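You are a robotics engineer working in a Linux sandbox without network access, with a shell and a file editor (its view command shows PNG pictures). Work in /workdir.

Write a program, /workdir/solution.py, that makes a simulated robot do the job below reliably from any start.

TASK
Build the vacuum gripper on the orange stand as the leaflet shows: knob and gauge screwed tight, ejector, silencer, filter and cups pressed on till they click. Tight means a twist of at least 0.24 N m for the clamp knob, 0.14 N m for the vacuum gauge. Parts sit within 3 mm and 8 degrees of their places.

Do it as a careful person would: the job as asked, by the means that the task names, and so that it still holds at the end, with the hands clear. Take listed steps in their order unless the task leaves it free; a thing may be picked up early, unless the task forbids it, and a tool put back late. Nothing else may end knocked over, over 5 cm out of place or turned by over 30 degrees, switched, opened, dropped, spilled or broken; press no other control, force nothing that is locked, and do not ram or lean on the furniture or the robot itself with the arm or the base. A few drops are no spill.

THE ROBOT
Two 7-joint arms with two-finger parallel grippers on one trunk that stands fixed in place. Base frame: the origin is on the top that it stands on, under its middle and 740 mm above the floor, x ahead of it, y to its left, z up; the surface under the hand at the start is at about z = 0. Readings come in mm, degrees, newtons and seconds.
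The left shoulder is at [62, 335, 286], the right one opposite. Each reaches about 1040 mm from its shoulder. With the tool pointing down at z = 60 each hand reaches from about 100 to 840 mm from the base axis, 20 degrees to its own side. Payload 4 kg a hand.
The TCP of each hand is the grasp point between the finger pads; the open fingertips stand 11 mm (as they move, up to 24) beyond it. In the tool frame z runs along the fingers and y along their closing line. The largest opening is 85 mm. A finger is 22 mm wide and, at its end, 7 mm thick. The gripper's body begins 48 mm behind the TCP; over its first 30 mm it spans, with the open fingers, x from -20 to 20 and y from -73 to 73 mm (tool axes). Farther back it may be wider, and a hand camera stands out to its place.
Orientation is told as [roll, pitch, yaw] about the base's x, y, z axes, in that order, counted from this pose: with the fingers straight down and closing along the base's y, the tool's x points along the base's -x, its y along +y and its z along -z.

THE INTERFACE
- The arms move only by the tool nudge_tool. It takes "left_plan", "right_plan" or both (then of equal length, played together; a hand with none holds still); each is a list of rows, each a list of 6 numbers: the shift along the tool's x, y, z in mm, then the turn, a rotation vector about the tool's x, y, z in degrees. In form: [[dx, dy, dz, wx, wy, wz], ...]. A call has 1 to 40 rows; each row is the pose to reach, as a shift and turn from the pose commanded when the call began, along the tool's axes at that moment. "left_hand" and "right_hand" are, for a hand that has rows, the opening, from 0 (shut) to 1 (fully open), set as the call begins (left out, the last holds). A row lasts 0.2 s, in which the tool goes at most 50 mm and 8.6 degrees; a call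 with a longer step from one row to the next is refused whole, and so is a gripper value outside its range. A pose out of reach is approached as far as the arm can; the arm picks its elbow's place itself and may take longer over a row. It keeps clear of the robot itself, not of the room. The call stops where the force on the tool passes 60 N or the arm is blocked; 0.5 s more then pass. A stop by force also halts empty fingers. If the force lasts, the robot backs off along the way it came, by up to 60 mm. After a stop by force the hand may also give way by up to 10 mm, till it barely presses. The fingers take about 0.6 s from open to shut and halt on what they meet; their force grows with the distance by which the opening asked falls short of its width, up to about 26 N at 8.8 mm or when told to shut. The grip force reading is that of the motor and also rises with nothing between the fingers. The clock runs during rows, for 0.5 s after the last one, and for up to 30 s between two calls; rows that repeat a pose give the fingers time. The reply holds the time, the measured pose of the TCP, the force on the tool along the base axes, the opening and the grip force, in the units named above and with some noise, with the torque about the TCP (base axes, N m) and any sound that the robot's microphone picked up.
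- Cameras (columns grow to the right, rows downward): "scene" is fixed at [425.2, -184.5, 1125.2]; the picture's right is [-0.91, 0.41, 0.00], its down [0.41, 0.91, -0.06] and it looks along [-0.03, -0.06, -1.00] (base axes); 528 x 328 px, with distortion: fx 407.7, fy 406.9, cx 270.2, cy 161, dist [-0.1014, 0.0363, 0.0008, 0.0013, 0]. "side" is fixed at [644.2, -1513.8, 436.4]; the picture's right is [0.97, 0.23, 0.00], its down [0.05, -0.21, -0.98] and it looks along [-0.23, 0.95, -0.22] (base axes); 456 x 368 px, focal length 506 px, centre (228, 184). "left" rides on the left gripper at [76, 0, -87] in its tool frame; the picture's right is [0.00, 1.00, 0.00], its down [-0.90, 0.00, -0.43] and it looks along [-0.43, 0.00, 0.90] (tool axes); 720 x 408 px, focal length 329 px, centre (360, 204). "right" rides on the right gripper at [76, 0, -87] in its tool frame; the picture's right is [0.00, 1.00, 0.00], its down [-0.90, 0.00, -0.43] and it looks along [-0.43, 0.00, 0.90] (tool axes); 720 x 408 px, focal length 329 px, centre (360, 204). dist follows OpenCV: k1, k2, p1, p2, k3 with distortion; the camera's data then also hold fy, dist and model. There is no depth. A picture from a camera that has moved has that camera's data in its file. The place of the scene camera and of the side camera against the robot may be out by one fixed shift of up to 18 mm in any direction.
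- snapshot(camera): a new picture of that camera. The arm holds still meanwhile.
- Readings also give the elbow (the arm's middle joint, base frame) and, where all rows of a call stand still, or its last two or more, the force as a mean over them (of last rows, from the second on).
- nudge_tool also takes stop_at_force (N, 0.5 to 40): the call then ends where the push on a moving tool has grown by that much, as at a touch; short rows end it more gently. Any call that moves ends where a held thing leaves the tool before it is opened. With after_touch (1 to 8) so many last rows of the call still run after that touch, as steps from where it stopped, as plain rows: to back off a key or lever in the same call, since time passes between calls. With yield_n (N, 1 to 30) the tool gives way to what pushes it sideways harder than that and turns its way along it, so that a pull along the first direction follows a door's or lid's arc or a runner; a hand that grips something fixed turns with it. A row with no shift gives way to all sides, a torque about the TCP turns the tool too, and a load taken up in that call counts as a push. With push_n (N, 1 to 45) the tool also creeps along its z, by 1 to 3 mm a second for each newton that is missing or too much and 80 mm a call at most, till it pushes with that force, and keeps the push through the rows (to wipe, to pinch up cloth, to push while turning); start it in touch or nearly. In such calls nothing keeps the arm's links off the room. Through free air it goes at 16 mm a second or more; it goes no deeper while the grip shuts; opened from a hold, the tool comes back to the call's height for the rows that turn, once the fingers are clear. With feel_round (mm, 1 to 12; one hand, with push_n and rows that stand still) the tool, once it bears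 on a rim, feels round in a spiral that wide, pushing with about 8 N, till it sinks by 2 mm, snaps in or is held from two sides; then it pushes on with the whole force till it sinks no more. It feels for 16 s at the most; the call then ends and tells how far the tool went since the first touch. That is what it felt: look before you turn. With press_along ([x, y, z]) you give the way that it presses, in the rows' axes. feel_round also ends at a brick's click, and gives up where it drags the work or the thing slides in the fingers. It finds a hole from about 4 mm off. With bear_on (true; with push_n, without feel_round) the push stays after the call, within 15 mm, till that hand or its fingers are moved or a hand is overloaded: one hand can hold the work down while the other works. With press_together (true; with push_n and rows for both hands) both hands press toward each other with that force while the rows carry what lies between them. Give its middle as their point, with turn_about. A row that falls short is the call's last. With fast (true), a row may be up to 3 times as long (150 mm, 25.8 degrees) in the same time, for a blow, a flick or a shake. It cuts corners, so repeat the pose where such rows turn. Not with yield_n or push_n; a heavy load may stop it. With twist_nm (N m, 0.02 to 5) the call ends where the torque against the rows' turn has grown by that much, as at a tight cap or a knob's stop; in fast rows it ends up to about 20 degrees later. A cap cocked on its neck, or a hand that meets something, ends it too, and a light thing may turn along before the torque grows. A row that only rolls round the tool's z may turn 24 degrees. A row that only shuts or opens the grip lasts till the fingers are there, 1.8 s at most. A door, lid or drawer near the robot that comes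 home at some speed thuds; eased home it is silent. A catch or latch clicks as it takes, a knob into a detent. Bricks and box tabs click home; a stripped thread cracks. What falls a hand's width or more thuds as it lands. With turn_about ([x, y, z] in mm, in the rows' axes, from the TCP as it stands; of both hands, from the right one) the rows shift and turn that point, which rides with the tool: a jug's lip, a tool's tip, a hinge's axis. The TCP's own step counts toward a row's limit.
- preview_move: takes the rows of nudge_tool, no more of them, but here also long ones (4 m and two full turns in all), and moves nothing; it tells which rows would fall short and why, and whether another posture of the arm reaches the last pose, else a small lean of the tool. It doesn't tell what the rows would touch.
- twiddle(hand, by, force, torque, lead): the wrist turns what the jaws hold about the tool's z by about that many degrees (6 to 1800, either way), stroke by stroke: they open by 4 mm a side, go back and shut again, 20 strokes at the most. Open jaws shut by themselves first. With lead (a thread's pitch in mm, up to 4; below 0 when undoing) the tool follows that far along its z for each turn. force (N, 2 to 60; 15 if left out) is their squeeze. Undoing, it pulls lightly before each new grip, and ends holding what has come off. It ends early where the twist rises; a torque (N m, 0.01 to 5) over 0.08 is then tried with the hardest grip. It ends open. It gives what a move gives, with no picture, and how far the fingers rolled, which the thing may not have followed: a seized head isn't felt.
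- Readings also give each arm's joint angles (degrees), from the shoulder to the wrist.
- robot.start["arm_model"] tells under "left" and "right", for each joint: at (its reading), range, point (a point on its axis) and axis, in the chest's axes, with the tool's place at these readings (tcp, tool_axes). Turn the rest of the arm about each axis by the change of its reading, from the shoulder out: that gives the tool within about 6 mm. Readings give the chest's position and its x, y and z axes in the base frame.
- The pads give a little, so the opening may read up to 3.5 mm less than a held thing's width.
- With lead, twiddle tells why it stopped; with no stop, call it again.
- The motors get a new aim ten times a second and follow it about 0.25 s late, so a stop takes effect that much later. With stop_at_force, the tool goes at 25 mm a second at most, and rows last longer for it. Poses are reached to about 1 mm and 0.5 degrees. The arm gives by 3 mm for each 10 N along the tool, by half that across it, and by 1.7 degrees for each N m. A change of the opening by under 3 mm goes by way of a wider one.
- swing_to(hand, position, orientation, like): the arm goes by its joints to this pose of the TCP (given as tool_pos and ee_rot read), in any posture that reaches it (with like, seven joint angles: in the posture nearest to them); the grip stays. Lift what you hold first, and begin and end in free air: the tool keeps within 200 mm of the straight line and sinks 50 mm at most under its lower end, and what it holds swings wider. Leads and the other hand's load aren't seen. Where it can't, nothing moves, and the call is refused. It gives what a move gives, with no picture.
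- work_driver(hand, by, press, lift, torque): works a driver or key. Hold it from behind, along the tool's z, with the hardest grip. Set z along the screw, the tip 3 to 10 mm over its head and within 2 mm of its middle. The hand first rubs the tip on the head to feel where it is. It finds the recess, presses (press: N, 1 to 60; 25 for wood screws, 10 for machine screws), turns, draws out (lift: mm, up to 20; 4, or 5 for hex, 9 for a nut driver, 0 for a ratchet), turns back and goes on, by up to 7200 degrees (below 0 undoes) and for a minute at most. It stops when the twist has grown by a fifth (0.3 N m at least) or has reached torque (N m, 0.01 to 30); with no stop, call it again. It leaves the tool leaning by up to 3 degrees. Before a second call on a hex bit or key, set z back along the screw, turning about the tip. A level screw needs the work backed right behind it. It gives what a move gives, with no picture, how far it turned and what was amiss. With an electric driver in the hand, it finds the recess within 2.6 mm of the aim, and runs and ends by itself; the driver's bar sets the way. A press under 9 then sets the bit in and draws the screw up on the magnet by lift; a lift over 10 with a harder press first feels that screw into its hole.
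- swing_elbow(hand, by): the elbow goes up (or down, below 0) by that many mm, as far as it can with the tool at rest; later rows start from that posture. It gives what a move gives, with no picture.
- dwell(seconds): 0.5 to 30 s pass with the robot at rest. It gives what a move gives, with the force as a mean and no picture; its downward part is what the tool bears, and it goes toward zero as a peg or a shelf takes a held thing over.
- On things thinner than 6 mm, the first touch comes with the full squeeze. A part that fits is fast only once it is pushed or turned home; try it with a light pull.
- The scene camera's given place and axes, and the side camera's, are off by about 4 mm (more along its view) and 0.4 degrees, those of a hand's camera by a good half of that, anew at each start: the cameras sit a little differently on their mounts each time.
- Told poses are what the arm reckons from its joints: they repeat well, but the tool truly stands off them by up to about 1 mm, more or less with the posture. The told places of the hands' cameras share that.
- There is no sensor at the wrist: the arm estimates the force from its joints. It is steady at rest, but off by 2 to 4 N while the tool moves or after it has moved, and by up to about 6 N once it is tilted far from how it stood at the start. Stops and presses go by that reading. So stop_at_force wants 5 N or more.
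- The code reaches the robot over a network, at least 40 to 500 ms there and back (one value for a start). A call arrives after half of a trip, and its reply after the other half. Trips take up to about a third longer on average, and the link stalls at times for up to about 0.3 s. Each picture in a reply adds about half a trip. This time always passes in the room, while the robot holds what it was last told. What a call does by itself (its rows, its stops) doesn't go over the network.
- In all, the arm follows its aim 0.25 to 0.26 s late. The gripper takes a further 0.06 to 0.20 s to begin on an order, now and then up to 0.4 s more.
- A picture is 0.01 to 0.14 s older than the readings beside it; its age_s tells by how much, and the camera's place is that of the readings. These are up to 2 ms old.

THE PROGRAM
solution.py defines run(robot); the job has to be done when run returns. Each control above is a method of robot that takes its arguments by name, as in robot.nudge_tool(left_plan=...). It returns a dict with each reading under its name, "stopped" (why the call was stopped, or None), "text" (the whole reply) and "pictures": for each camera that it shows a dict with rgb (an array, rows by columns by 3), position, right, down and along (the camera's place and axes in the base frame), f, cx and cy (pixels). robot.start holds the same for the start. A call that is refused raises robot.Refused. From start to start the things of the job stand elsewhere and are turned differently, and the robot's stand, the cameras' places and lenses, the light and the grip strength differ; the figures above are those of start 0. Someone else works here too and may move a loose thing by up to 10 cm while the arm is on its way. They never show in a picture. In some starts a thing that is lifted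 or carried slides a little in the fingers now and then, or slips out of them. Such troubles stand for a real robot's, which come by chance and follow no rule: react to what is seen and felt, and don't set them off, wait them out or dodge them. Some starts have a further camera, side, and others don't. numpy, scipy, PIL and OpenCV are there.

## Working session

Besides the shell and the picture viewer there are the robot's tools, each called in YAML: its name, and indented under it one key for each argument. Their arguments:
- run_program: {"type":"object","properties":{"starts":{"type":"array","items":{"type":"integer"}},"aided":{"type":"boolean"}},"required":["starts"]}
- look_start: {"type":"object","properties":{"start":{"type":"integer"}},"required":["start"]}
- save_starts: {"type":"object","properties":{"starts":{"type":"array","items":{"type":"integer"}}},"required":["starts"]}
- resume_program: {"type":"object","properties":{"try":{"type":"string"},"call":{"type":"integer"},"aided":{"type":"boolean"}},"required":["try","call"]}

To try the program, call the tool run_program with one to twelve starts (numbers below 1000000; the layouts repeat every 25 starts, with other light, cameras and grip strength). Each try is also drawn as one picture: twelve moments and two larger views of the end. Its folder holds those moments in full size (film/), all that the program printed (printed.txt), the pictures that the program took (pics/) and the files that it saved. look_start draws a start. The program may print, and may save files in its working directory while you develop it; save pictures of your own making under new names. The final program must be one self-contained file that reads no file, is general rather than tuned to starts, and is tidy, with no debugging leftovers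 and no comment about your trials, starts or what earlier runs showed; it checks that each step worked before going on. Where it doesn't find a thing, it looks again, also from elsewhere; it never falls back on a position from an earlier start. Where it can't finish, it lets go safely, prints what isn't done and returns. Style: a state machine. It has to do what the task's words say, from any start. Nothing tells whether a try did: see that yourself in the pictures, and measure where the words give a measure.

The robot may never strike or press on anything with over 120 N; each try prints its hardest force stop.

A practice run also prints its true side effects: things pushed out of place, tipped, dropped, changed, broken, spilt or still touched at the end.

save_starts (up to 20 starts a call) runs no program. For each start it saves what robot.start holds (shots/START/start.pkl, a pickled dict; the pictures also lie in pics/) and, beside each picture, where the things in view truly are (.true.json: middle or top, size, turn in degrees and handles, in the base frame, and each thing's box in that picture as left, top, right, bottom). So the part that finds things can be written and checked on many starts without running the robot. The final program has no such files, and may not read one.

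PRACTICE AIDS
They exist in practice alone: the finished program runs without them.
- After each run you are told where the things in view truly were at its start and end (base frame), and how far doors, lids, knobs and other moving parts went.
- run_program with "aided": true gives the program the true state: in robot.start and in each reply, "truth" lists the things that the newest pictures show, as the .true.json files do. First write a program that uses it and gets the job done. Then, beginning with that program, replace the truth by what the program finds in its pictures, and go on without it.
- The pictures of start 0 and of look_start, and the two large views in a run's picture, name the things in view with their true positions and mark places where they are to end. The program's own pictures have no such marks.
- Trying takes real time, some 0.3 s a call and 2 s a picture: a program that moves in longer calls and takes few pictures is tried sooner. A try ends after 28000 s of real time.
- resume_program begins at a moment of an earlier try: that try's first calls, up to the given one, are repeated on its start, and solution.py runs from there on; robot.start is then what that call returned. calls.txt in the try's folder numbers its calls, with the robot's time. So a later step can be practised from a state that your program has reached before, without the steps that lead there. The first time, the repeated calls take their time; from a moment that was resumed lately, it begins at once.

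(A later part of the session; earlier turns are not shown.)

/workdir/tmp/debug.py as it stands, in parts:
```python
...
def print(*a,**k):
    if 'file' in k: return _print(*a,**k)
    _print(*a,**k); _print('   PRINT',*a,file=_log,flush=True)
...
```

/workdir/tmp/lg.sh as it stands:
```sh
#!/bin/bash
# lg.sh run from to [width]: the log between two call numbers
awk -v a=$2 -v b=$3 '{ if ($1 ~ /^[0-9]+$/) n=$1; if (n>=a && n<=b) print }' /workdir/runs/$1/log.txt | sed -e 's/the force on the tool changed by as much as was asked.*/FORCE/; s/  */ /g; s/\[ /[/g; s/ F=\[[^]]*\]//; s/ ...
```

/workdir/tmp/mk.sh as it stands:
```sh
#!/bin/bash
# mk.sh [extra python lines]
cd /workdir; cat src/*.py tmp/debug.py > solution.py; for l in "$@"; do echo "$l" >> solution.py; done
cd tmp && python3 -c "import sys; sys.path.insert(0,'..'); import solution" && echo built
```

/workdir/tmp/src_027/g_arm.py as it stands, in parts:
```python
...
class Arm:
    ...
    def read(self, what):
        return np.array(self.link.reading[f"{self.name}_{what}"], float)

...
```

```bash
cd /workdir && cat src/k_job.py
```

```text
# ---------------------------------------------------------------- the job

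TOUCH = 8.0   # the push that tells of a touch
PLAY = 11.0   # how much wider than a part the fingers open to let it go
MOST_TRIES = Counter(setbacks=12, trips=24, looks=60, searches=12, verifications=8)   # within one step of the leaflet


class State(Enum):
    SURVEY = auto()
    CHOOSE = auto()
    SEARCH = auto()
    APPROACH = auto()
    GRASP = auto()
    CARRY = auto()
    SET_DOWN = auto()
    ALIGN = auto()
    INSERT = auto()
    SCREW = auto()
    PRESS = auto()
    VERIFY = auto()
    RETAKE = auto()
    RECOVER = auto()
    FINISH = auto()


class Job:
    """The state machine. Each state is the method of its name, and returns the next state."""

    def __init__(self, robot):
        self.link = Link(robot)
        self.arms = [Arm(self.link, "left"), Arm(self.link, "right")]
        self.world = World(self.arms)
        self.planner = Planner(self.arms, self.world)
        self.plan = None
        self.hold = None         # the tool's pose in the axes of the plan's part, while that is in the fingers
        self.on_pin = None       # how high over its seat the part is, once it has left the fingers there
        self.felt_home = False   # whether it was felt to seat, to click or to come tight
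        self.in_sight = None     # the loose part that the hand has just had a close look at
        self.lead = None         # the region in which a part has gone missing
        self.tries, self.alignments = Counter(), 0

    def run(self):
        state = State.SURVEY
        while state is not State.FINISH and self.tries["setbacks"] < MOST_TRIES["setbacks"] + 4:
            try:
                state = getattr(self, state.name.lower())()
            except Trouble as trouble:
                print(f"{state.name.lower()}: {trouble}")
                self.tries["setbacks"] += 1
                state = State.RECOVER
        self.finish()

    # -- the part in the fingers

    @property
    def holding(self):
        return self.hold is not None

    @property
    def held(self):
        return Thing.at(self.plan.part.kind, self.plan.arm.pose @ inverse(self.hold))

    def load(self, arm):
        """Balls that fill what the arm holds, in tool axes."""
        if self.holding and arm is self.plan.arm:
            return carry_balls(inverse(self.hold), self.plan.part.shape.balls)
        return NO_BALLS

    def dropped(self):
        return self.holding and self.plan.arm.opening < 8

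    def check_hold(self):
        if self.dropped():
            raise Trouble(f"the {self.plan.part.kind.name} has slipped out of the fingers")

    def take(self, tool):
        """Brings the open fingers to the pose and shuts them on the plan's part."""
        plan, arm, kind = self.plan, self.plan.arm, self.plan.part.kind
        arm.glide(tool, step=10, stop_at_force=TOUCH)
        if np.linalg.norm(difference(arm.pose, tool)[:3]) > 2.8:
            raise Trouble(f"the fingers met something on their way to the {kind.name}")
        arm.grip(0)
        found = arm.opening
        if not -4.5 < found - plan.width < 3.5:
            arm.grip(max(plan.opening, found + 8))
            raise Trouble(f"the fingers shut to {found:.0f} mm, which is not the {kind.name}")
        self.hold = plan.hold

    def let_go(self):
        self.plan.arm.grip(self.plan.width + PLAY)
        self.hold = None

    def measure_hold(self, view):
        """Fits the held part to the view, since it may have slid or turned between the pads."""
        part = Body(self.plan.part.shape, view.tool @ inverse(self.hold))
        anchor, fits = frame(view.tool[:3, :3], part.middle), []
        for slip in (np.eye(4), *(shift(z=slide) for slide in (5, 10)), *(shift(slide) for slide in (-10, -5, 5, 10)),
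                     *(turn(y=pitch) for pitch in (-12, 12))):
            guess = anchor @ slip @ inverse(anchor)
            move, share = fit_edges([view], [Body(part.shape, guess @ part.pose)], (3, 0.3, 3, 0.2, 4, 0.3),
                                    (8, 5, 3, 2, 1.5), anchor=guess @ anchor)
            fits.append((share - 0.05 * bool(fits), move @ guess))
        _, move = max(fits, key=lambda fit: fit[0])
        change = difference(anchor, move @ anchor)
        if np.linalg.norm(change[:3]) < 2.5 and abs(change[4]) < 4:
            move, _ = fit_edges([view], [part], (1.5, 0.2, 0.6, 0.1, 0.5, 0.2), (6, 4, 3, 2, 1.5), anchor=anchor)
        self.hold = inverse(move @ part.pose) @ view.tool

    def over_seat(self, height):
        """The tool's pose that has the part this high above its seat, as they were last seen."""
        plan = self.plan
        seat = self.world.seat(plan.step)
        yaw = 0 if plan.step.kind.sides else heading(plan.goal[:, 0]) - heading(seat[:, 0])
        return seat @ shift(z=height) @ turn(z=yaw) @ (self.hold if self.holding else plan.hold)

    def height(self):
        """How high above its seat the part is, by the pose of the tool."""
        return self.plan.arm.pose[2, 3] - self.over_seat(0)[2, 3]

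    def atop(self):
        """Whether the part has come no further than the top of its pin."""
        return self.height() > self.plan.step.entry - 2.2 and not self.link.clicked

    def lower(self, depth):
        """Goes straight down till the part touches, or would be that far below its seat."""
        arm = self.plan.arm
        arm.glide(lifted(arm.aim, self.over_seat(-depth)[2, 3] - arm.aim[2, 3]), step=3, rest=0, stop_at_force=TOUCH)
        self.check_hold()

    # -- getting about

    def go(self, arm, pose, **options):
        """A straight move through free air, that has to arrive."""
        for _ in range(2):
            reply = arm.glide(pose, **options)
            self.check_hold()
            if np.linalg.norm(difference(arm.pose, pose)) < 3:
                return
            if reply["stopped"]:
                break
            arm.aim = arm.pose
        raise Trouble(f"the {arm.name} hand fell short of its pose")

    def way_out(self, arm, pose, gap):
        """The nearest pose, straight up or back along the fingers, with the hand and its load that far clear of all."""
        hand, bodies = hand_balls(arm.opening), self.world.bodies()
        carried = np.r_[hand, self.load(arm)]
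        least = clearance(carry_balls(pose, hand), bodies, 4) - 2
        poses = [pose]
        for back in (UP, -pose[:3, 2]):
            poses += itertools.takewhile(
                lambda pose: arm.reaches(pose, 2) and clearance(carry_balls(pose, hand), bodies) > least,
                (shift(*back * distance) @ pose for distance in range(10, 161, 10)))
        return max(poses, key=lambda pose: clearance(carry_balls(pose, carried), [LITTER, *bodies], gap))

    def rise(self, arm, gap=28):
        pose = self.way_out(arm, arm.aim, gap)
        if pose is not arm.aim:
            arm.glide(pose, step=15, rest=0)
            self.check_hold()

    def travel(self, arm, target):
        """Swings the arm to the target, round all that is known, and by another way if one fails."""
        self.rise(arm)
        obstacles, barred = [LITTER, *self.world.bodies(), *self.planner.other(arm).bodies()], []
        while len(barred) < 4 and (way := arm.route(target, obstacles, self.load(arm), barred)):
            for pose in way:
                try:
                    arm.swing(pose)
                except Trouble:
                    barred.append(np.r_[arm.read("joint angles"), arm.chain.solve(pose)])
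                    break
                finally:
                    self.check_hold()
            else:
                return
        raise Trouble(f"there is no clear way for the {arm.name} arm")

    def park(self, arm):
        if np.linalg.norm(difference(arm.aim, self.planner.parking[arm])) > 10:
            self.travel(arm, self.planner.parking[arm])

    def set_out(self, arm, opening):
        """Clears the other arm away and opens this one's fingers in free air."""
        self.park(self.planner.other(arm))
        if abs(arm.opening - opening) > 3:
            self.rise(arm)
            arm.grip(opening)

    def come_to(self, arm, pose):
        """Brings the hand to the pose, the last stretch in a straight line."""
        way = difference(arm.aim, pose)
        if apart(arm.aim[:3, 3], pose[:3, 3]) > 12 or np.linalg.norm(way[3:]) > 16:
            self.travel(arm, self.way_out(arm, pose, 40))
        self.go(arm, pose)

    # -- looking

    def look(self, arm):
        view = arm.view(arm.picture(), self.planner.other(arm).bodies())
        view.judge_paints(arm.table_colour)
        return view

    def scan(self, region, height, views=()):
        """These views and further ones of the region, from as many places as it takes."""
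        views, self.in_sight = list(views), None
        for arm, pose in self.planner.lookouts(region, height, views):
            try:
                self.set_out(arm, FULL_OPENING)
                self.travel(arm, pose)
            except Trouble as trouble:
                print(f"look round: {trouble}")
                continue
            views.append(self.look(arm))
            if region is EVERYWHERE:
                views[-1].expect(self.world.bodies())
                self.world.inland_map = np.maximum(self.world.inland_map, map_table(views))
        return views

    def doubt(self, part):
        """Forgets where the part was, so that it is looked for round there."""
        self.world.loose.remove(part)
        self.lead = (part.middle[:2], 130 + part.shape.reach / 2)

    def look_closely(self, arm, part):
        """Checks from above that the part is where it is thought to be, and notes what has changed round it."""
        view = self.look(arm)
        if not self.world.confirm(view, part):
            self.doubt(part)
            raise Trouble(f"the {part.kind.name} isn't as it was")
        self.world.update([view], (part.middle[:2], 90))
        self.in_sight = part

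    # -- the states

    def survey(self):
        """Draws the hands back, calibrates their cameras and finds everything on the table."""
        world, views = self.world, []
        for arm in self.arms:
            arm.glide(lifted(arm.aim, max(350 - arm.aim[2, 3], 0)), rest=0, opening=FULL_OPENING)
            offset = arm.aim[:2, 3] - arm.chain.shoulder[:2]
            arm.glide(shift(*unit(offset) * 300 - offset) @ arm.aim, step=45)
        for yaw in (0, 50, 100):
            for arm in self.arms:
                arm.swing(shift(270, 150 * arm.side - 50, 350) @ turn(z=arm.side * yaw) @ DOWNWARD)
            for arm in self.arms:
                picture = arm.picture()
                if arm.table_colour is None:
                    arm.lens = calibrate_lens([self.link.robot.start["pictures"][arm.name], picture])
                    arm.table_colour = arm.view(picture, ()).table_colour()
                views.append(arm.view(picture, self.planner.other(arm).bodies()))
                views[-1].judge_paints(arm.table_colour)
            if world.find_stand(views):
                break
        if not world.furniture:
            raise Trouble("the stand is nowhere to be seen")
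        self.planner.choose_parking()
        world.expect(views)
        views = self.scan(EVERYWHERE, 300, views) + self.scan((world.stand.middle[:2], 90), 190)
        world.find_furniture(views)
        world.update(views, EVERYWHERE)
        return State.SEARCH if world.missing() else State.CHOOSE

    def choose(self):
        """Decides which part goes where next."""
        last, self.plan = self.plan, None
        if self.world.done == len(LEAFLET) or self.tries - MOST_TRIES:
            return State.FINISH
        plan = self.plan = None if self.lead else self.planner.next_plan()
        if plan is None:
            return State.SEARCH
        way = difference(plan.arm.aim, plan.short_of_grasp(LOOK_RISE))
        there = np.linalg.norm(way[:3]) < 14 and np.linalg.norm(way[3:]) < 17
        return State.GRASP if there and plan.part is self.in_sight and plan.arm is last.arm else State.APPROACH

    def search(self):
        """Looks afresh where a part has gone missing or, with no such lead, all over the table; then on the assembly."""
        world, kind = self.world, LEAFLET[self.world.done].kind
        self.tries["searches"] += 1
        region, self.lead = self.lead or EVERYWHERE, None
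        if region is EVERYWHERE:
            self.tries["searches"] += 2
            self.planner.failures.clear()
            world.loose = [part for part in world.loose if part.kind is not kind]
        views = self.scan(region, (260 if region is EVERYWHERE else 210) + 20 * (self.tries["searches"] // 3 % 3 - 1))
        if views:
            world.update(views, region)
        if world.missing() and apart(region[0], world.stand.middle) < region[1]:
            views = self.scan((world.stand.middle[:2], 120), 230, views)
            if views:
                world.find_fallen(views)
        return State.CHOOSE

    def approach(self):
        """Takes a close look at the part from a little short of its grasp."""
        plan = self.plan
        self.tries["looks"] += 1
        self.set_out(plan.arm, wide_opening(plan.part.kind))
        self.come_to(plan.arm, plan.short_of_grasp(LOOK_RISE))
        self.look_closely(plan.arm, plan.part)
        return State.CHOOSE

    def grasp(self):
        """Picks the part up."""
        plan = self.plan
        self.tries["trips"] += 1
        self.in_sight = None
        self.go(plan.arm, plan.short_of_grasp(LOOK_RISE - 12), opening=plan.opening)
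        self.doubt(plan.part)
        self.take(plan.grasp)
        self.lead = None
        self.go(plan.arm, lifted(plan.grasp, LIFT), step=6, rest=0)
        return State.CARRY

    def carry(self):
        """Brings the part over its place. The frame hides the stand, so it stops beside it for a look."""
        plan, arm = self.plan, self.plan.arm
        if plan.step is None:
            self.come_to(arm, lifted(plan.goal @ self.hold, 45))
            return State.SET_DOWN
        self.alignments = 0
        hover = plan.step.entry + HOVER
        asides = [shift(*plan.goal[:3, 1] * side) @ self.over_seat(hover + 20) for side in (-80, 80)]
        aside = next((pose for pose in asides if arm.reaches(pose, 8)), None)
        if plan.step.kind is FRAME and aside is not None:
            self.come_to(arm, aside)
            self.world.refit(self.look(arm), self.world.done, [self.held])
            self.go(arm, self.over_seat(hover + 20))
        self.come_to(arm, self.over_seat(hover))
        return State.ALIGN

    def set_down(self):
        """Stands the part on the table, and looks how it has come to rest."""
        plan, arm, world = self.plan, self.plan.arm, self.world
        view = self.look(arm)
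        self.measure_hold(view)
        world.update([view], (plan.goal[:2, 3], 70), held=self.held)
        part, tool = settled(plan.part.kind, plan.goal), plan.goal @ self.hold
        if clearance(part.balls(), world.loose) < 10:
            raise Trouble("the place on the table is taken")
        self.go(arm, lifted(tool, 14))
        arm.glide(lifted(tool, -5), step=3, rest=0, stop_at_force=6)
        self.check_hold()
        self.let_go()
        world.loose.append(part)
        arm.glide(lifted(arm.aim, 25), step=8, rest=0)
        self.go(arm, lifted(tool, LOOK_RISE), opening=wide_opening(part.kind))
        self.look_closely(arm, part)
        return State.CHOOSE

    def align(self):
        """Measures the held part and its pin in one picture, and brings them in line."""
        arm, step = self.plan.arm, self.plan.step
        self.alignments += 1
        if self.alignments > 3:
            raise Trouble(f"the {step.kind.name} doesn't go onto its pin")
        view = self.look(arm)
        self.measure_hold(view)
        if step.kind is not FRAME:
            self.world.refit(view, self.world.done, [self.held])
        if tilt_of(self.hold) < 168 or not -6 < arm.opening - step.kind.width < 3:
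            raise Trouble(f"the {step.kind.name} has turned in the fingers")
        self.go(arm, self.over_seat(step.entry + 4), step=5, rest=2)
        return State.INSERT

    def insert(self):
        """Lowers the part over its pin, and feels for the pin where the part lands on top of it."""
        arm, step = self.plan.arm, self.plan.step
        self.link.clicked = self.felt_home = False
        self.lower(3)
        if self.height() > 2.5 if step.joint is Joint.LAID else self.atop():
            self.measure_hold(self.look(arm))
        if self.atop():
            arm.feel_round()
            self.check_hold()
            if self.atop():
                self.go(arm, self.over_seat(step.entry + HOVER), step=8)
                return State.ALIGN
            self.lower(3)
        self.on_pin = self.height()
        if step.joint is not Joint.LAID:
            return State.SCREW if step.joint is Joint.SCREWED else State.PRESS
        self.felt_home = self.on_pin < 2.5
        if not self.felt_home and self.tries["verifications"] % 3 == 2:
            self.tries["verifications"] += 1
            raise Trouble(f"the {step.kind.name} jams on its pin")
        self.let_go()
        return State.VERIFY

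    def screw(self):
        """Takes the part anew, true to its thread, and turns it till it is tight."""
        arm, step = self.plan.arm, self.plan.step
        true = arm.aim @ inverse(self.hold) @ self.plan.hold
        self.let_go()
        self.go(arm, lifted(true, self.over_seat(self.on_pin)[2, 3] - true[2, 3]))
        stopped = None
        while not stopped and self.height() > -3:
            stopped = self.link.call("twiddle", hand=arm.name, by=1080, force=15, torque=step.twist, lead=1.25)["stopped"]
            arm.aim = arm.pose
        self.felt_home = "torque asked" in (stopped or "")
        return State.VERIFY

    def press(self):
        """Presses the part on, a little harder each time, till it clicks."""
        for depth in (6, 9):
            if not self.link.clicked:
                self.lower(depth)
        self.let_go()
        self.felt_home = self.link.clicked
        return State.VERIFY

    def verify(self):
        """Looks whether the part sits at its place, from further sides if the first look leaves doubt."""
        arm, world, step = self.plan.arm, self.world, self.plan.step
        self.tries["verifications"] += 1
        above = max(step.entry, step.kind.shape.height - step.kind.tip) + 28
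        arm.glide(lifted(arm.aim, max(above - self.height(), 0)), step=10)
        arm.grip(wide_opening(step.kind))
        sides = [pose for pose in (self.over_seat(above + 15) @ turn(z=yaw) for yaw in (70, -70)) if arm.reaches(pose)]
        sightings = []
        for side in (None, *sides):
            if side is not None:
                self.travel(arm, side)
            view = self.look(arm)
            world.refit(view, world.done + 1)
            sightings.append(world.measure(view, step))
            share, height = sightings[-1]
            if share > 0.4 and height < 4 if self.felt_home else step.joint is Joint.LAID and share > 0.6 and height < 2:
                print(f"The {step.kind.name} is on.")
                world.done += 1
                self.on_pin, self.lead, self.tries = None, None, Counter()
                self.planner.failures.clear()
                return State.CHOOSE
        share, self.on_pin = max(sightings)
        if share > 0.55 and not self.tries - MOST_TRIES:
            return State.RETAKE
        self.on_pin, self.lead = None, (world.seat(step)[:2, 3], 200)
        raise Trouble(f"the {step.kind.name} isn't at its place")

    def retake(self):
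        """Takes hold of a part that is on its pin but not home."""
        plan, tool = self.plan, self.over_seat(max(self.on_pin, 0))
        print(f"The {plan.step.kind.name} isn't home yet.")
        self.come_to(plan.arm, lifted(tool, LOOK_RISE - 12))
        plan.arm.grip(plan.step.kind.width + PLAY)
        self.take(tool)
        self.on_pin, self.alignments = None, 0
        return State.INSERT

    def recover(self):
        """Gets the hands into free air. A part that is still held goes back to the table."""
        plan, self.in_sight = self.plan, None
        if self.dropped():
            self.hold, self.felt_home, self.lead = None, False, (plan.arm.pose[:2, 3], 200)
            self.on_pin = 0.0 if plan.step and apart(self.lead[0], plan.goal[:2, 3]) < 15 else None
        elif plan:
            self.planner.failures.append((plan.arm, plan.goal @ plan.hold if self.holding else plan.grasp))
        for arm in self.arms:
            arm.aim = arm.pose
            self.rise(arm, 40 if self.holding else 70)
        if self.holding:
            self.on_pin = None
            plan = replace(plan, part=self.held, start=self.held.pose, hold=self.hold, step=None)
            self.plan = replace(plan, goal=self.planner.free_place(plan))
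            return State.FINISH if self.plan.goal is None else State.CARRY
        if self.on_pin is not None:
            return State.VERIFY
        return State.CHOOSE if self.planner.parking else State.SURVEY

    def finish(self):
        """Puts down what is held, takes the hands away and tells what is left to do."""
        try:
            if self.holding:
                arm = self.plan.arm
                arm.glide(lifted(arm.aim, -arm.aim[2, 3]), step=12, rest=0, stop_at_force=TOUCH)
                self.let_go()
            for arm in self.planner.parking:
                self.park(arm)
        except Trouble as trouble:
            print(f"finish: {trouble}")
        left = [step.kind.name for step in LEAFLET[self.world.done:]]
        print(f"Not done: {', '.join(left)}." if left else "The vacuum gripper is built.")


def run(robot):
    Job(robot).run()
```

```bash
cd /workdir && tmp/lg.sh 027_start524 470 530 220 | head -110; cat runs/027_start524/printed.txt | head -60
```

```text
 470 nudge r {'stop_at_force': 8} p=[300. -12. 103.6] r=[0. 0.3 74.9] w=17.2 head pan, tilt: [-19.7, 70.4]
 471 nudge r {'right_hand': 0.34} p=[300. -12. 103.6] r=[0. 0.4 74.9] w=29.6 head pan, tilt: [-19.7, 70.4]
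 height -1.1584974505445729 clicked False
== verify (step 10, call 471)
 472 nudge r p=[299.6 -11.7 176.7] r=[-0.1 0.3 74.9] w=29.6 head pan, tilt: [-19.7, 70.4]
 473 nudge r {'right_hand': 0.66} p=[299.6 -11.7 176.4] r=[0. 0.3 74.9] w=56.6 head pan, tilt: [-19.7, 70.4]
 474 picture 90 right verify
 measure stem sleeve share 0.75 height -2.7
 PRINT The stem sleeve is on.
== choose (step 11, call 474)
== search (step 11, call 474)
 475 nudge r {'right_hand': 1} p=[299.6 -11.7 176.4] r=[-0.1 0.3 74.9] w=85 head pan, tilt: [-19.7, 70.4]
 476 swing r p=[280.3 -570.2 259.7] r=[-0.1 -0.2 90. ] w=85 [-47. 6. 1. 110. -0. 65. -42.] head pan, tilt: [-19.7, 70.4]
 477 picture 91 right search
 478 swing r p=[148.2 -574.5 480.1] r=[0.1 0. 110.1] w=85 [-65. -6. 4. 80. 1. 106. -0.] head pan, tilt: [-19.7, 70.4]
 479 nudge l {'left_hand': 1} p=[148.8 574.4 480. ] r=[0.1 0.1 -110. ] w=84.6 head pan, tilt: [-19.7, 70.4]
 480 swing l p=[430.4 329.4 259.3] r=[-0.2 -0.2 179.9] w=84.6 [-0. 12. -0. 103. 0. 66. -0.] head pan, tilt: [-19.7, 70.4]
 481 picture 92 left search
 482 swing l p=[279.8 179.5 260. ] r=[-0.2 -0.1 179.9] w=84.6 [19. -2. -15. 118. -0. 64. -33.] head pan, tilt: [-19.7, 70.4]
 483 picture 93 left search
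 484 swing l p=[148.9 574.5 480.2] r=[0. 0.2 -109.9] w=84.6 [-66. -6. 4. 80. 0. 106. -0.] head pan, tilt: [-19.7, 70.4]
 485 swing r p=[430.4 -419.2 259.5] r=[-0.2 -0.1 179.8] w=85 [-15. 13. -2. 101. 0. 66. 13.] head pan, tilt: [-19.7, 70.4]
 486 picture 94 right search
 487 swing r p=[129.9 -120.3 259.8] r=[-0.2 -0.1 -179.9] w=85 [68. -9. -3. 124. -1. 65. -70.] head pan, tilt: [-19.7, 70.4]
 488 picture 95 right search
 489 swing r p=[324. -320.5 129.9] r=[-0.2 -0.1 158.6] w=85 [3. 12. 2. 134. -1. 35. -22.] head pan, tilt: [-19.7, 70.4]
 490 swing r p=[148.6 -574.2 480.1] r=[-0.1 -0.1 110. ] w=85 [-67. -6. 3. 80. 0. 106. 0.] head pan, tilt: [-19.7, 70.4]
 491 swing l p=[129.9 480.1 259.9] r=[-0.1 -0.2 -179.9] w=84.6 [-61. -18. 3. 130. 1. 68. 63.] head pan, tilt: [-19.7, 70.4]
 492 picture 96 left search
 493 swing l p=[149.1 574.6 480.5] r=[0. 0.1 -110.2] w=84.6 [-70. -6. -0. 80. 0. 106. 0.] head pan, tilt: [-19.7, 70.4]
 494 swing r p=[129.7 -569.9 259.8] r=[0.2 0. -135.1] w=85 [-71. -5. 3. 120. 0. 64. 119.] head pan, tilt: [-19.7, 70.4]
 495 picture 97 right search
 496 swing r p=[148.9 -574.3 479.9] r=[0.2 0.2 110. ] w=85 [-73. -6. -2. 80. -0. 106. 0.] head pan, tilt: [-19.7, 70.4]
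 497 swing l p=[282.6 324. 169.6] r=[-0.2 0.3 171.6] w=84.6 [-26. 2. -27. 135. 1. 43. 6.] head pan, tilt: [-19.7, 70.4]
 498 swing l p=[279.9 -270. 260.2] r=[0.2 0.1 90.1] w=84.6 [69. 51. -1. 36. 1. 93. 20.] head pan, tilt: [-19.7, 70.4]
 499 picture 98 left search
 500 swing l p=[371.6 282.7 170.5] r=[0.2 0. -90.4] w=84.6 [12. 12. 4. 122. -1. 46. -97.] head pan, tilt: [-19.7, 70.4]
 501 swing l p=[430.2 480.4 259.4] r=[-0.2 -0.2 0.1] w=84.6 [-19. 15. 4. 98. -1. 67. -156.] head pan, tilt: [-19.7, 70.4]
 502 picture 99 left search
 503 swing l p=[149.5 574.2 479.7] r=[0. 0.2 -109.7] w=84.6 [-68. -6. 2. 80. 0. 106. -0.] head pan, tilt: [-19.7, 70.4]
 504 swing r p=[430.3 -570.6 259.7] r=[0. 0. 0.2] w=85 [-33. 20. -0. 90. 0. 70. -147.] head pan, tilt: [-19.7, 70.4]
 505 picture 100 right search
 stand[252 -100 40]q0.76 tray[277 -347 8]q0.85 tray[268 160 8]q0.73 rest[155 -247 6]q0.69 cup[140 -71 13]q0.87 cup[371 -358 14]q0.82 cup[273 -535 13]q0.79 cup[150 59 13]q0.92 sleeve[266 274 8]t90q0.70 cpu 7.3
== choose (step 11, call 505)
 plan right sleeve[266 274 8]t90q0.70 slant 140 open 32 gap 10 -> [187.6 136.4 8.9] cpu 0.3
== approach (step 11, call 505)
 506 nudge r {'right_hand': 0.66} p=[430.2 -570.7 259.8] r=[0. 0. 0.2] w=56.6 head pan, tilt: [-19.7, 70.4]
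 TROUBLE there is no clear way for the right arm
 PRINT approach: there is no clear way for the right arm
== recover (step 11, call 506)
== choose (step 11, call 506)
 plan right sleeve[266 274 8]t90q0.70 slant 140 open 32 gap 10 -> [187.6 136.4 8.9] cpu 0.3
== approach (step 11, call 506)
 TROUBLE there is no clear way for the right arm
 PRINT approach: there is no clear way for the right arm
== recover (step 11, call 506)
== choose (step 11, call 506)
 plan right sleeve[266 274 8]t90q0.70 slant 90 open 32 gap 10 -> [156.6 152. 8.9] cpu 0.5
== approach (step 11, call 506)
 507 swing r p=[388. -83.8 220.5] r=[-0.1 0. 72.1] w=56.6 [37. 19. 0. 100. -0. 61. -145.] head pan, tilt: [-19.7, 70.4]
 508 swing r p=[263.1 283.3 97. ] r=[-0.2 0.1 108. ] w=56.6 [72. 57. 1. 54. -1. 69. -143.] head pan, tilt: [-19.7, 70.4]
 509 nudge r p=[263.6 284. 87.5] r=[-0.2 0. 108.5] w=56.6 head pan, tilt: [-19.7, 70.4]
 510 picture 101 right approach
== choose (step 11, call 510)
 plan right sleeve[267 275 8]t90q0.67 slant 90 open 32 gap 10 -> [156.7 152.1 8.9] cpu 0.5
== grasp (step 11, call 510)
 511 nudge r {'right_hand': 0.38} p=[263.4 284.5 74.9] r=[-0.2 0. 108. ] w=32.4 head pan, tilt: [-19.7, 70.4]
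 512 nudge r {'stop_at_force': 8} p=[264. 284.7 24.9] r=[-0.2 0. 108. ] w=32.4 head pan, tilt: [-19.7, 70.4]
 513 nudge r {'right_hand': 0} p=[264. 284.7 24.9] r=[-0.2 0. 108. ] w=16.8 head pan, tilt: [-19.7, 70.4]
 514 nudge r p=[264. 284.8 37.6] r=[-0.2 -0.1 108. ] w=16.8 head pan, tilt: [-19.7, 70.4]
== carry (step 11, call 514)
 515 nudge r p=[263.8 284.9 88.4] r=[-0.2 -0.1 108. ] w=16.8 head pan, tilt: [-19.7, 70.4]
 516 swing r p=[162.6 146.9 101.5] r=[0. 0. 137.6] w=16.8 [78. 37. 0. 95. -0. 48. -120.] head pan, tilt: [-19.7, 70.4]
 517 nudge r p=[162.7 146.7 71. ] r=[0.1 0. 137.6] w=16.8 head pan, tilt: [-19.7, 70.4]
== set_down (step 11, call 517)
 518 picture 102 right set_down
 519 nudge r p=[162.9 146.2 40.7] r=[0.1 0. 137.6] w=16.4 head pan, tilt: [-19.7, 70.4]
 520 nudge r {'stop_at_force': 6} p=[163.1 146.6 24.9] r=[0.1 0. 137.6] w=16.4 head pan, tilt: [-19.7, 70.4] | stopped in row 7 (right hand): FORCE
 521 nudge r {'right_hand': 0.34} p=[163.1 146.6 24.8] r=[0.1 0. 137.6] w=28.9 head pan, tilt: [-19.7, 70.4]
 522 nudge r p=[163. 146.1 50.3] r=[0. 0. 137.6] w=28.9 head pan, tilt: [-19.7, 70.4]
 523 nudge r {'right_hand': 0.66} p=[163. 146. 88.6] r=[0. 0. 137.6] w=55.8 head pan, tilt: [-19.7, 70.4]
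 524 picture 103 right set_down
== choose (step 11, call 524)
 plan right sleeve[170 140 9]t90q0.78 slant 40 open 32 gap 10 -> [170. 140. 0.1] cpu 3.6
== approach (step 11, call 524)
 525 swing r p=[143.4 100.8 130.2] r=[-6.6 -17.9 -159.1] w=55.8 [66. 34. -1. 98. -20. 57. -35.] head pan, tilt: [-19.7, 70.4]
 526 swing r p=[180.3 130.9 98.2] r=[-0.5 50.1 -43. ] w=55.8 [44. 45. -2. 112. -69. 54. 150.] head pan, tilt: [-19.7, 70.4]
 527 nudge r p=[179.9 131.2 88.2] r=[-0.5 50.1 -43. ] w=55.8 head pan, tilt: [-19.7, 70.4]
 528 picture 104 right approach
== choose (step 11, call 528)
 plan right sleeve[171 140 8]t90q0.95 slant 40 open 32 gap 10 -> [170. 140. 0.1] cpu 3.5
== grasp (step 11, call 528)
 529 nudge r {'right_hand': 0.38} p=[181. 130.4 75.6] r=[-0.5 50.1 -43. ] w=31.6 head pan, tilt: [-19.7, 70.4]
 530 nudge r {'stop_at_force': 8} p=[180.7 130.5 26.3] r=[-0.5 50.1 -43. ] w=31.6 head pan, tilt: [-19.7, 70.4]
grasp: the fingers met something on their way to the adapter plate
The adapter plate is on.
The gripper frame is on.
The washer is on.
The clamp knob is on.
The vacuum gauge is on.
The ejector is on.
The silencer is on.
The air filter is on.
The stem sleeve is on.
The stem sleeve is on.
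The stem sleeve is on.
approach: there is no clear way for the right arm
approach: there is no clear way for the right arm
The stem sleeve is on.
The suction cup is on.
The suction cup is on.
The suction cup is on.
The suction cup is on.
The vacuum gripper is built.
```

```bash
cd /workdir && cat tmp/debug.py; tmp/lg.sh 027_start524 170 200 220 | head -60
```

```text
# ======== development harness
import pickle,time,os,sys,traceback
np.set_printoptions(suppress=True,precision=1,linewidth=200)
DBG=dict(n=0,pics=0,job=None,state=None,t0=time.time())
_log=open('log.txt','w')
def dlog(*a): print(*a,file=_log,flush=True)
def _extra(r):
    keys=('clock','left_','right_','chest')
    return ' | '.join(l for l in r['text'].split('\n') if l and not l.startswith(keys) and 'joints allow' not in l)[:260]
_call=Link.call
def call(self,control,**k):
    t=time.time(); DBG['n']+=1
    try: r=_call(self,control,**k)
    except Trouble as e: dlog(DBG['n'],control,'REFUSED',e,np.round(self.reading[k['hand']+'_joint angles']) if 'hand' in k else '',np.round(k.get('like',0))); raise
    h=k.get('hand') or ('left' if 'left_plan' in k else 'right'); G=lambda w:np.array(r[f'{h}_{w}'])
    o={a:(round(b,2) if isinstance(b,float) else b) for a,b in k.items() if a not in('hand','position','orientation','like','press_along') and not a.endswith('plan')}
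    dlog(f"{DBG['n']:4d} t={r['clock']:.0f}/{time.time()-t:.1f} {control[:5]} {h[0]} {o or ''} p={G('tool_pos')} r={G('ee_rot')} F={G('force')} w={G('width')}",(G('joint angles').round() if control=='swing_to' or len(k.get(h+'_plan',()))>=20 else ''),_extra(r))
    return r
Link.call=call
def picture(self):
    r=self.link.robot.snapshot(camera=self.name); DBG['n']+=1; DBG['pics']+=1; job=DBG['job']
    e=dict(hand=self.name,pic=r['pictures'][self.name],reading={k:v for k,v in self.link.reading.items() if k not in('pictures','arm_model')},truth=r.get('truth'),state=DBG['state'],n=DBG['n'],job=freeze(job))
    pickle.dump(e,open(f"p{DBG['pics']:03d}.pkl",'wb')); dlog(f"{DBG['n']:4d} picture {DBG['pics']} {self.name} {DBG['state']}"); DBG['truth']=r.get('truth')
    return e['pic']
Arm.picture=picture
KINDS={k.name:k for k in list(globals().values()) if isinstance(k,Kind)}
def freeze(job):
    T=lambda t:(t.kind.name,t.pose,t.quality); w=job.world; p=job.plan
    return dict(done=w.done,furniture=[T(t) for t in w.furniture],loose=[T(t) for t in w.loose],leaflet=w.leaflet,frame=w.frame_pose,inland=np.minimum(w.inland_map,255).astype(np.uint8),
      arms=[(a.aim,a.lens,a.table_colour) for a in job.arms],hold=job.hold,on_pin=job.on_pin,felt=job.felt_home,lead=job.lead,
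      plan=p and dict(arm=p.arm.name,part=T(p.part),start=p.start,hold=p.hold,back=p.back,width=p.width,opening=p.opening,tilt=p.tilt,goal=p.goal,step=p.step and LEAFLET.index(p.step)))
def thaw(job,f):
    T=lambda t:Thing.at(KINDS[t[0]],t[1],t[2]); w=job.world
    w.done=f['done']; w.furniture=[T(t) for t in f['furniture']]; w.loose=[T(t) for t in f['loose']]; w.stand=w.furniture[0] if w.furniture else None
    w.leaflet=f['leaflet']; w.frame_pose=f['frame']; w.inland_map=f['inland'].astype(float)
    if w.leaflet is not None: w.room+=leaflet_bodies(w.leaflet); job.planner.choose_parking()
    for a,s in zip(job.arms,f['arms']): a.aim,a.lens,a.table_colour=s
    p=f['plan']; job.hold=f['hold'] if 'hold' in f else (p['hold'] if f['holding'] else None); job.on_pin=f.get('on_pin'); job.felt_home=f.get('felt',False); job.lead=f.get('lead')
    if p:
        part=next((t for t in w.loose if t.kind.name==p['part'][0] and np.allclose(t.pose,p['part'][1])),None) or T(p['part'])
        job.plan=Plan(job.arms[p['arm']=='right'],part,p['start'],p['hold'],p.get('back',UP),p.get('width',part.kind.width),p['opening'],p['tilt'],9,0,p['goal'],None if p['step'] is None else LEAFLET[p['step']])
def say(t): return f"{t.kind.name.split()[-1]}{t.middle.round().astype(int)}"+(f"t{tilt_of(t.pose):.0f}" if tilt_of(t.pose)>3 else '')+f"q{t.quality:.2f}"
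def _wrap(name):
    f=getattr(Job,name)
    def g(self):
        DBG['job']=self; DBG['state']=name; t=time.process_time(); n=DBG['n']
        if name!='survey': pickle.dump(dict(job=freeze(self),state=name),open(f's{n:04d}_{name}.pkl','wb'))
        dlog(f"== {name} (step {self.world.done}, call {n}, real {time.time()-DBG['t0']:.0f})")
        if DBG.get('stop') and DBG['stop'](self,name): return State.FINISH
        try: r=f(self)
        except Trouble as e: dlog('   TROUBLE',e); raise
        p=self.plan
        if name=='choose' and p: dlog(f"   plan {p.arm.name} {say(p.part)} slant {180-tilt_of(p.hold):.0f} open {p.opening} gap {p.gap:.0f}{'' if p.back[2]>.99 else ' aslant'} ->",'step' if p.step else p.goal[:3,3],f'cpu {time.process_time()-t:.1f}')
        if name in('survey','search'): dlog('   ',' '.join(say(t) for t in self.world.furniture+self.world.loose),f'cpu {time.process_time()-t:.1f}')
        if name=='align': dlog('   hold',difference(p.hold,self.hold),'seat',self.world.seat(p.step)[:3,3],round(heading(self.world.seat(p.step)[:,0]),1))
        if name=='insert': dlog(f'   height {self.on_pin} clicked {self.link.clicked}')
        return r
    setattr(Job,name,g)
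for _s in State:
    if _s is not State.FINISH: _wrap(_s.name.lower())
_measure=World.measure
def measure(self,view,step):
    r=_measure(self,view,step); dlog(f'   measure {step.kind.name} share {r[0]:.2f} height {r[1]:.1f}'); return r
World.measure=measure
_mh=Job.measure_hold
def mh(self,view):
    _mh(self,view); d=difference(self.plan.hold,self.hold)
    if np.linalg.norm(d)>2.5: dlog('   SLID',self.plan.part.kind.name,d)
Job.measure_hold=mh
_print=print
def print(*a,**k):
    if 'file' in k: return _print(*a,**k)
    _print(*a,**k); _print('   PRINT',*a,file=_log,flush=True)
RESUME=None
def run(robot):
    if RESUME:
        folder,name=RESUME; first=pickle.load(open(f'/workdir/runs/{folder}/first.pkl','rb')); now=robot.start
        class R:
            start={**first,**{k:v for k,v in now.items() if k!='pictures'}}
            def __getattr__(s,k): return getattr(robot,k)
        pickle.dump(first,open('first.pkl','wb'))
        job=Job(R()); s=pickle.load(open(f'/workdir/runs/{folder}/{name}.pkl','rb')); thaw(job,s['job']); DBG['n']=int(name[1:5])
        job.survey=lambda:State[s['state'].upper()]
    else:
        pickle.dump(robot.start,open('first.pkl','wb')); job=Job(robot)
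    DBG['job']=job
    try: job.run()
    except Exception: dlog(traceback.format_exc()); raise
 170 swing l p=[352.1 42.4 104.1] r=[0.1 29.9 44.9] w=16.4 [22. 37. -3. 106. -33. 54. 135.] head pan, tilt: [-19.7, 70.4]
 171 nudge l p=[352.3 42.3 73.7] r=[0.1 29.9 44.8] w=16.4 head pan, tilt: [-19.7, 70.4]
== set_down (step 0, call 171)
 172 picture 41 left set_down
 173 nudge l p=[351.9 42.3 43.2] r=[-0.1 30.3 45.2] w=16.4 head pan, tilt: [-19.7, 70.4]
 174 nudge l {'stop_at_force': 6} p=[352.1 42.3 28.8] r=[-0.1 30.4 45.2] w=16.4 head pan, tilt: [-19.7, 70.4] | stopped in row 7 (left hand): FORCE
 175 nudge l {'left_hand': 0.34} p=[352.2 42.3 28.7] r=[-0.1 30.4 45.2] w=28.9 head pan, tilt: [-19.7, 70.4]
 176 nudge l p=[352.6 42.7 53.9] r=[-0.1 30.3 45.2] w=28.9 head pan, tilt: [-19.7, 70.4]
 177 nudge l {'left_hand': 0.66} p=[352. 42.6 90.8] r=[-0.1 30.3 45.1] w=56.2 head pan, tilt: [-19.7, 70.4]
 178 picture 42 left set_down
== choose (step 0, call 178)
 plan right plate[346 -155 6]q0.76 slant 0 open 68 gap 10 -> step cpu 2.3
== approach (step 0, call 178)
 179 swing l p=[369.2 280.9 129.6] r=[13. 19.8 108.9] w=56.2 [-12. 24. 0. 121. -28. 50. 106.] head pan, tilt: [-19.7, 70.4]
 180 swing l p=[148.5 574.7 479.7] r=[0.2 0.1 -110.1] w=56.2 [-66. -6. 4. 80. 0. 106. 0.] head pan, tilt: [-19.7, 70.4]
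 181 nudge r {'right_hand': 0.87} p=[149. -573.8 479.7] r=[0. 0.1 110. ] w=74.1 head pan, tilt: [-19.7, 70.4]
 182 swing r p=[332.8 -341.6 129.6] r=[0.2 0. 115.4] w=74.1 [-4. 13. -2. 132. 1. 35. -63.] head pan, tilt: [-19.7, 70.4]
 183 swing r p=[346.7 -155. 94.7] r=[0.1 0.1 117.7] w=74.1 [32. 24. 1. 124. -0. 32. -93.] head pan, tilt: [-19.7, 70.4]
 184 nudge r p=[346.1 -155.6 84.3] r=[0.1 0. 117.7] w=74.1 head pan, tilt: [-19.7, 70.4]
 185 picture 43 right approach
== choose (step 0, call 185)
 plan right plate[346 -155 6]q0.88 slant 0 open 68 gap 10 -> step cpu 2.4
== grasp (step 0, call 185)
 186 nudge r {'right_hand': 0.8} p=[346.3 -155.7 71.2] r=[0.1 0. 117.7] w=67.9 head pan, tilt: [-19.7, 70.4]
 187 nudge r {'stop_at_force': 8} p=[346.5 -154.9 28.2] r=[-0.3 -0.1 117.7] w=68.2 head pan, tilt: [-19.7, 70.4] | stopped in row 7 (right hand): FORCE
 TROUBLE the fingers met something on their way to the adapter plate
 PRINT grasp: the fingers met something on their way to the adapter plate
== recover (step 0, call 187)
 188 nudge r p=[347.1 -154.6 128.3] r=[-0.3 -0.1 117.7] w=67.9 head pan, tilt: [-19.7, 70.4]
== choose (step 0, call 188)
== search (step 0, call 188)
 189 nudge r {'right_hand': 1} p=[347.3 -154.7 127.8] r=[-0.2 -0.1 117.7] w=85 head pan, tilt: [-19.7, 70.4]
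 190 swing r p=[428.4 -121.8 209.9] r=[-0.1 -0.1 134.9] w=85 [28. 21. -1. 99. 0. 60. -75.] head pan, tilt: [-19.7, 70.4]
 191 picture 44 right search
 192 swing r p=[279.2 -272. 209.8] r=[-0.2 -0.1 134.8] w=85 [17. -4. 3. 130. 0. 54. -60.] head pan, tilt: [-19.7, 70.4]
 193 picture 45 right search
 194 swing r p=[429.3 -272. 209.8] r=[0. -0.2 134.9] w=85 [10. 15. 1. 108. -0. 57. -53.] head pan, tilt: [-19.7, 70.4]
 195 picture 46 right search
 196 swing r p=[278.9 -121.7 210.1] r=[-0.2 0. 134.9] w=85 [39. 6. -5. 119. 1. 54. -89.] head pan, tilt: [-19.7, 70.4]
 197 picture 47 right search
 stand[252 -100 41]q0.76 tray[277 -347 8]q0.85 tray[268 160 8]q0.73 rest[155 -247 6]q0.69 frame[109 144 29]q0.82 cup[140 -71 13]q0.87 ejector[135 -124 17]q0.87 filter[66 -129 16]q0.87 cup[371 -358 14]q0.82 cup[273 -535 1
== choose (step 0, call 197)
 plan right plate[356 -126 5]q0.82 slant 0 open 68 gap 10 -> step cpu 2.5
== approach (step 0, call 197)
 198 nudge r {'right_hand': 0.87} p=[279.1 -121.8 209.7] r=[-0.1 -0.1 134.9] w=74.1 head pan, tilt: [-19.7, 70.4]
 199 swing r p=[355.5 -125.7 92.7] r=[0.1 -0.2 -151.2] w=74.1 [34. 26. -0. 120. 0. 34. -6.] head pan, tilt: [-19.7, 70.4]
 200 nudge r p=[355.5 -126.5 83.5] r=[0.1 -0.2 -151.2] w=74.1 head pan, tilt: [-19.7, 70.4]
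```

```bash
cd /workdir && cat > tmp/lint.py <<'E'
import ast,re,glob,collections
src=''.join(open(f).read() for f in sorted(glob.glob('/workdir/src/*.py')))
tree=ast.parse(src)
names=collections.Counter(re.findall(r'[A-Za-z_]\w*',src))
defs=set()
for n in ast.walk(tree):
    if isinstance(n,(ast.FunctionDef,ast.ClassDef)): defs.add(n.name)
    if isinstance(n,ast.alias): defs.add((n.asname or n.name).split('.')[0])
    if isinstance(n,ast.Name) and isinstance(n.ctx,ast.Store): defs.add(n.id)
    if isinstance(n,ast.Attribute) and isinstance(n.ctx,ast.Store): defs.add(n.attr)
print('once:',[d for d in sorted(defs) if names[d]<2])
for f in ast.walk(tree):
    if isinstance(f,ast.FunctionDef):
        st={n.id for n in ast.walk(f) if isinstance(n,ast.Name) and isinstance(n.ctx,ast.Store)}|{a.arg for a in f.args.args}
        ld={n.id for n in ast.walk(f) if isinstance(n,ast.Name) and isinstance(n.ctx,ast.Load)}
        u=st-ld-{'_','self'}
        if u: print('unused in',f.name,u)
print('long:',[(i+1,len(l)) for i,l in enumerate(src.split('\n')) if len(l)>120])
print('trailing:',[i+1 for i,l in enumerate(src.split('\n')) if l!=l.rstrip()], 'lines',src.count('\n'))
E
python3 tmp/lint.py; tmp/mk.sh; df -h /workdir | tail -1; du -sh runs
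```

```text
once: ['align', 'approach', 'choose', 'insert', 'press', 'recover', 'retake', 'screw', 'search', 'set_down', 'survey', 'verify']
long: [(166, 123), (846, 121), (872, 121), (1108, 122), (1114, 121), (1200, 121), (1382, 122), (1391, 121), (1394, 122), (1446, 122), (1573, 122), (1886, 121), (2007, 122), (2037, 121)]
trailing: [] lines 2095
built
/dev/vda        252G   11G   71G  14% /
9.0G	runs
```

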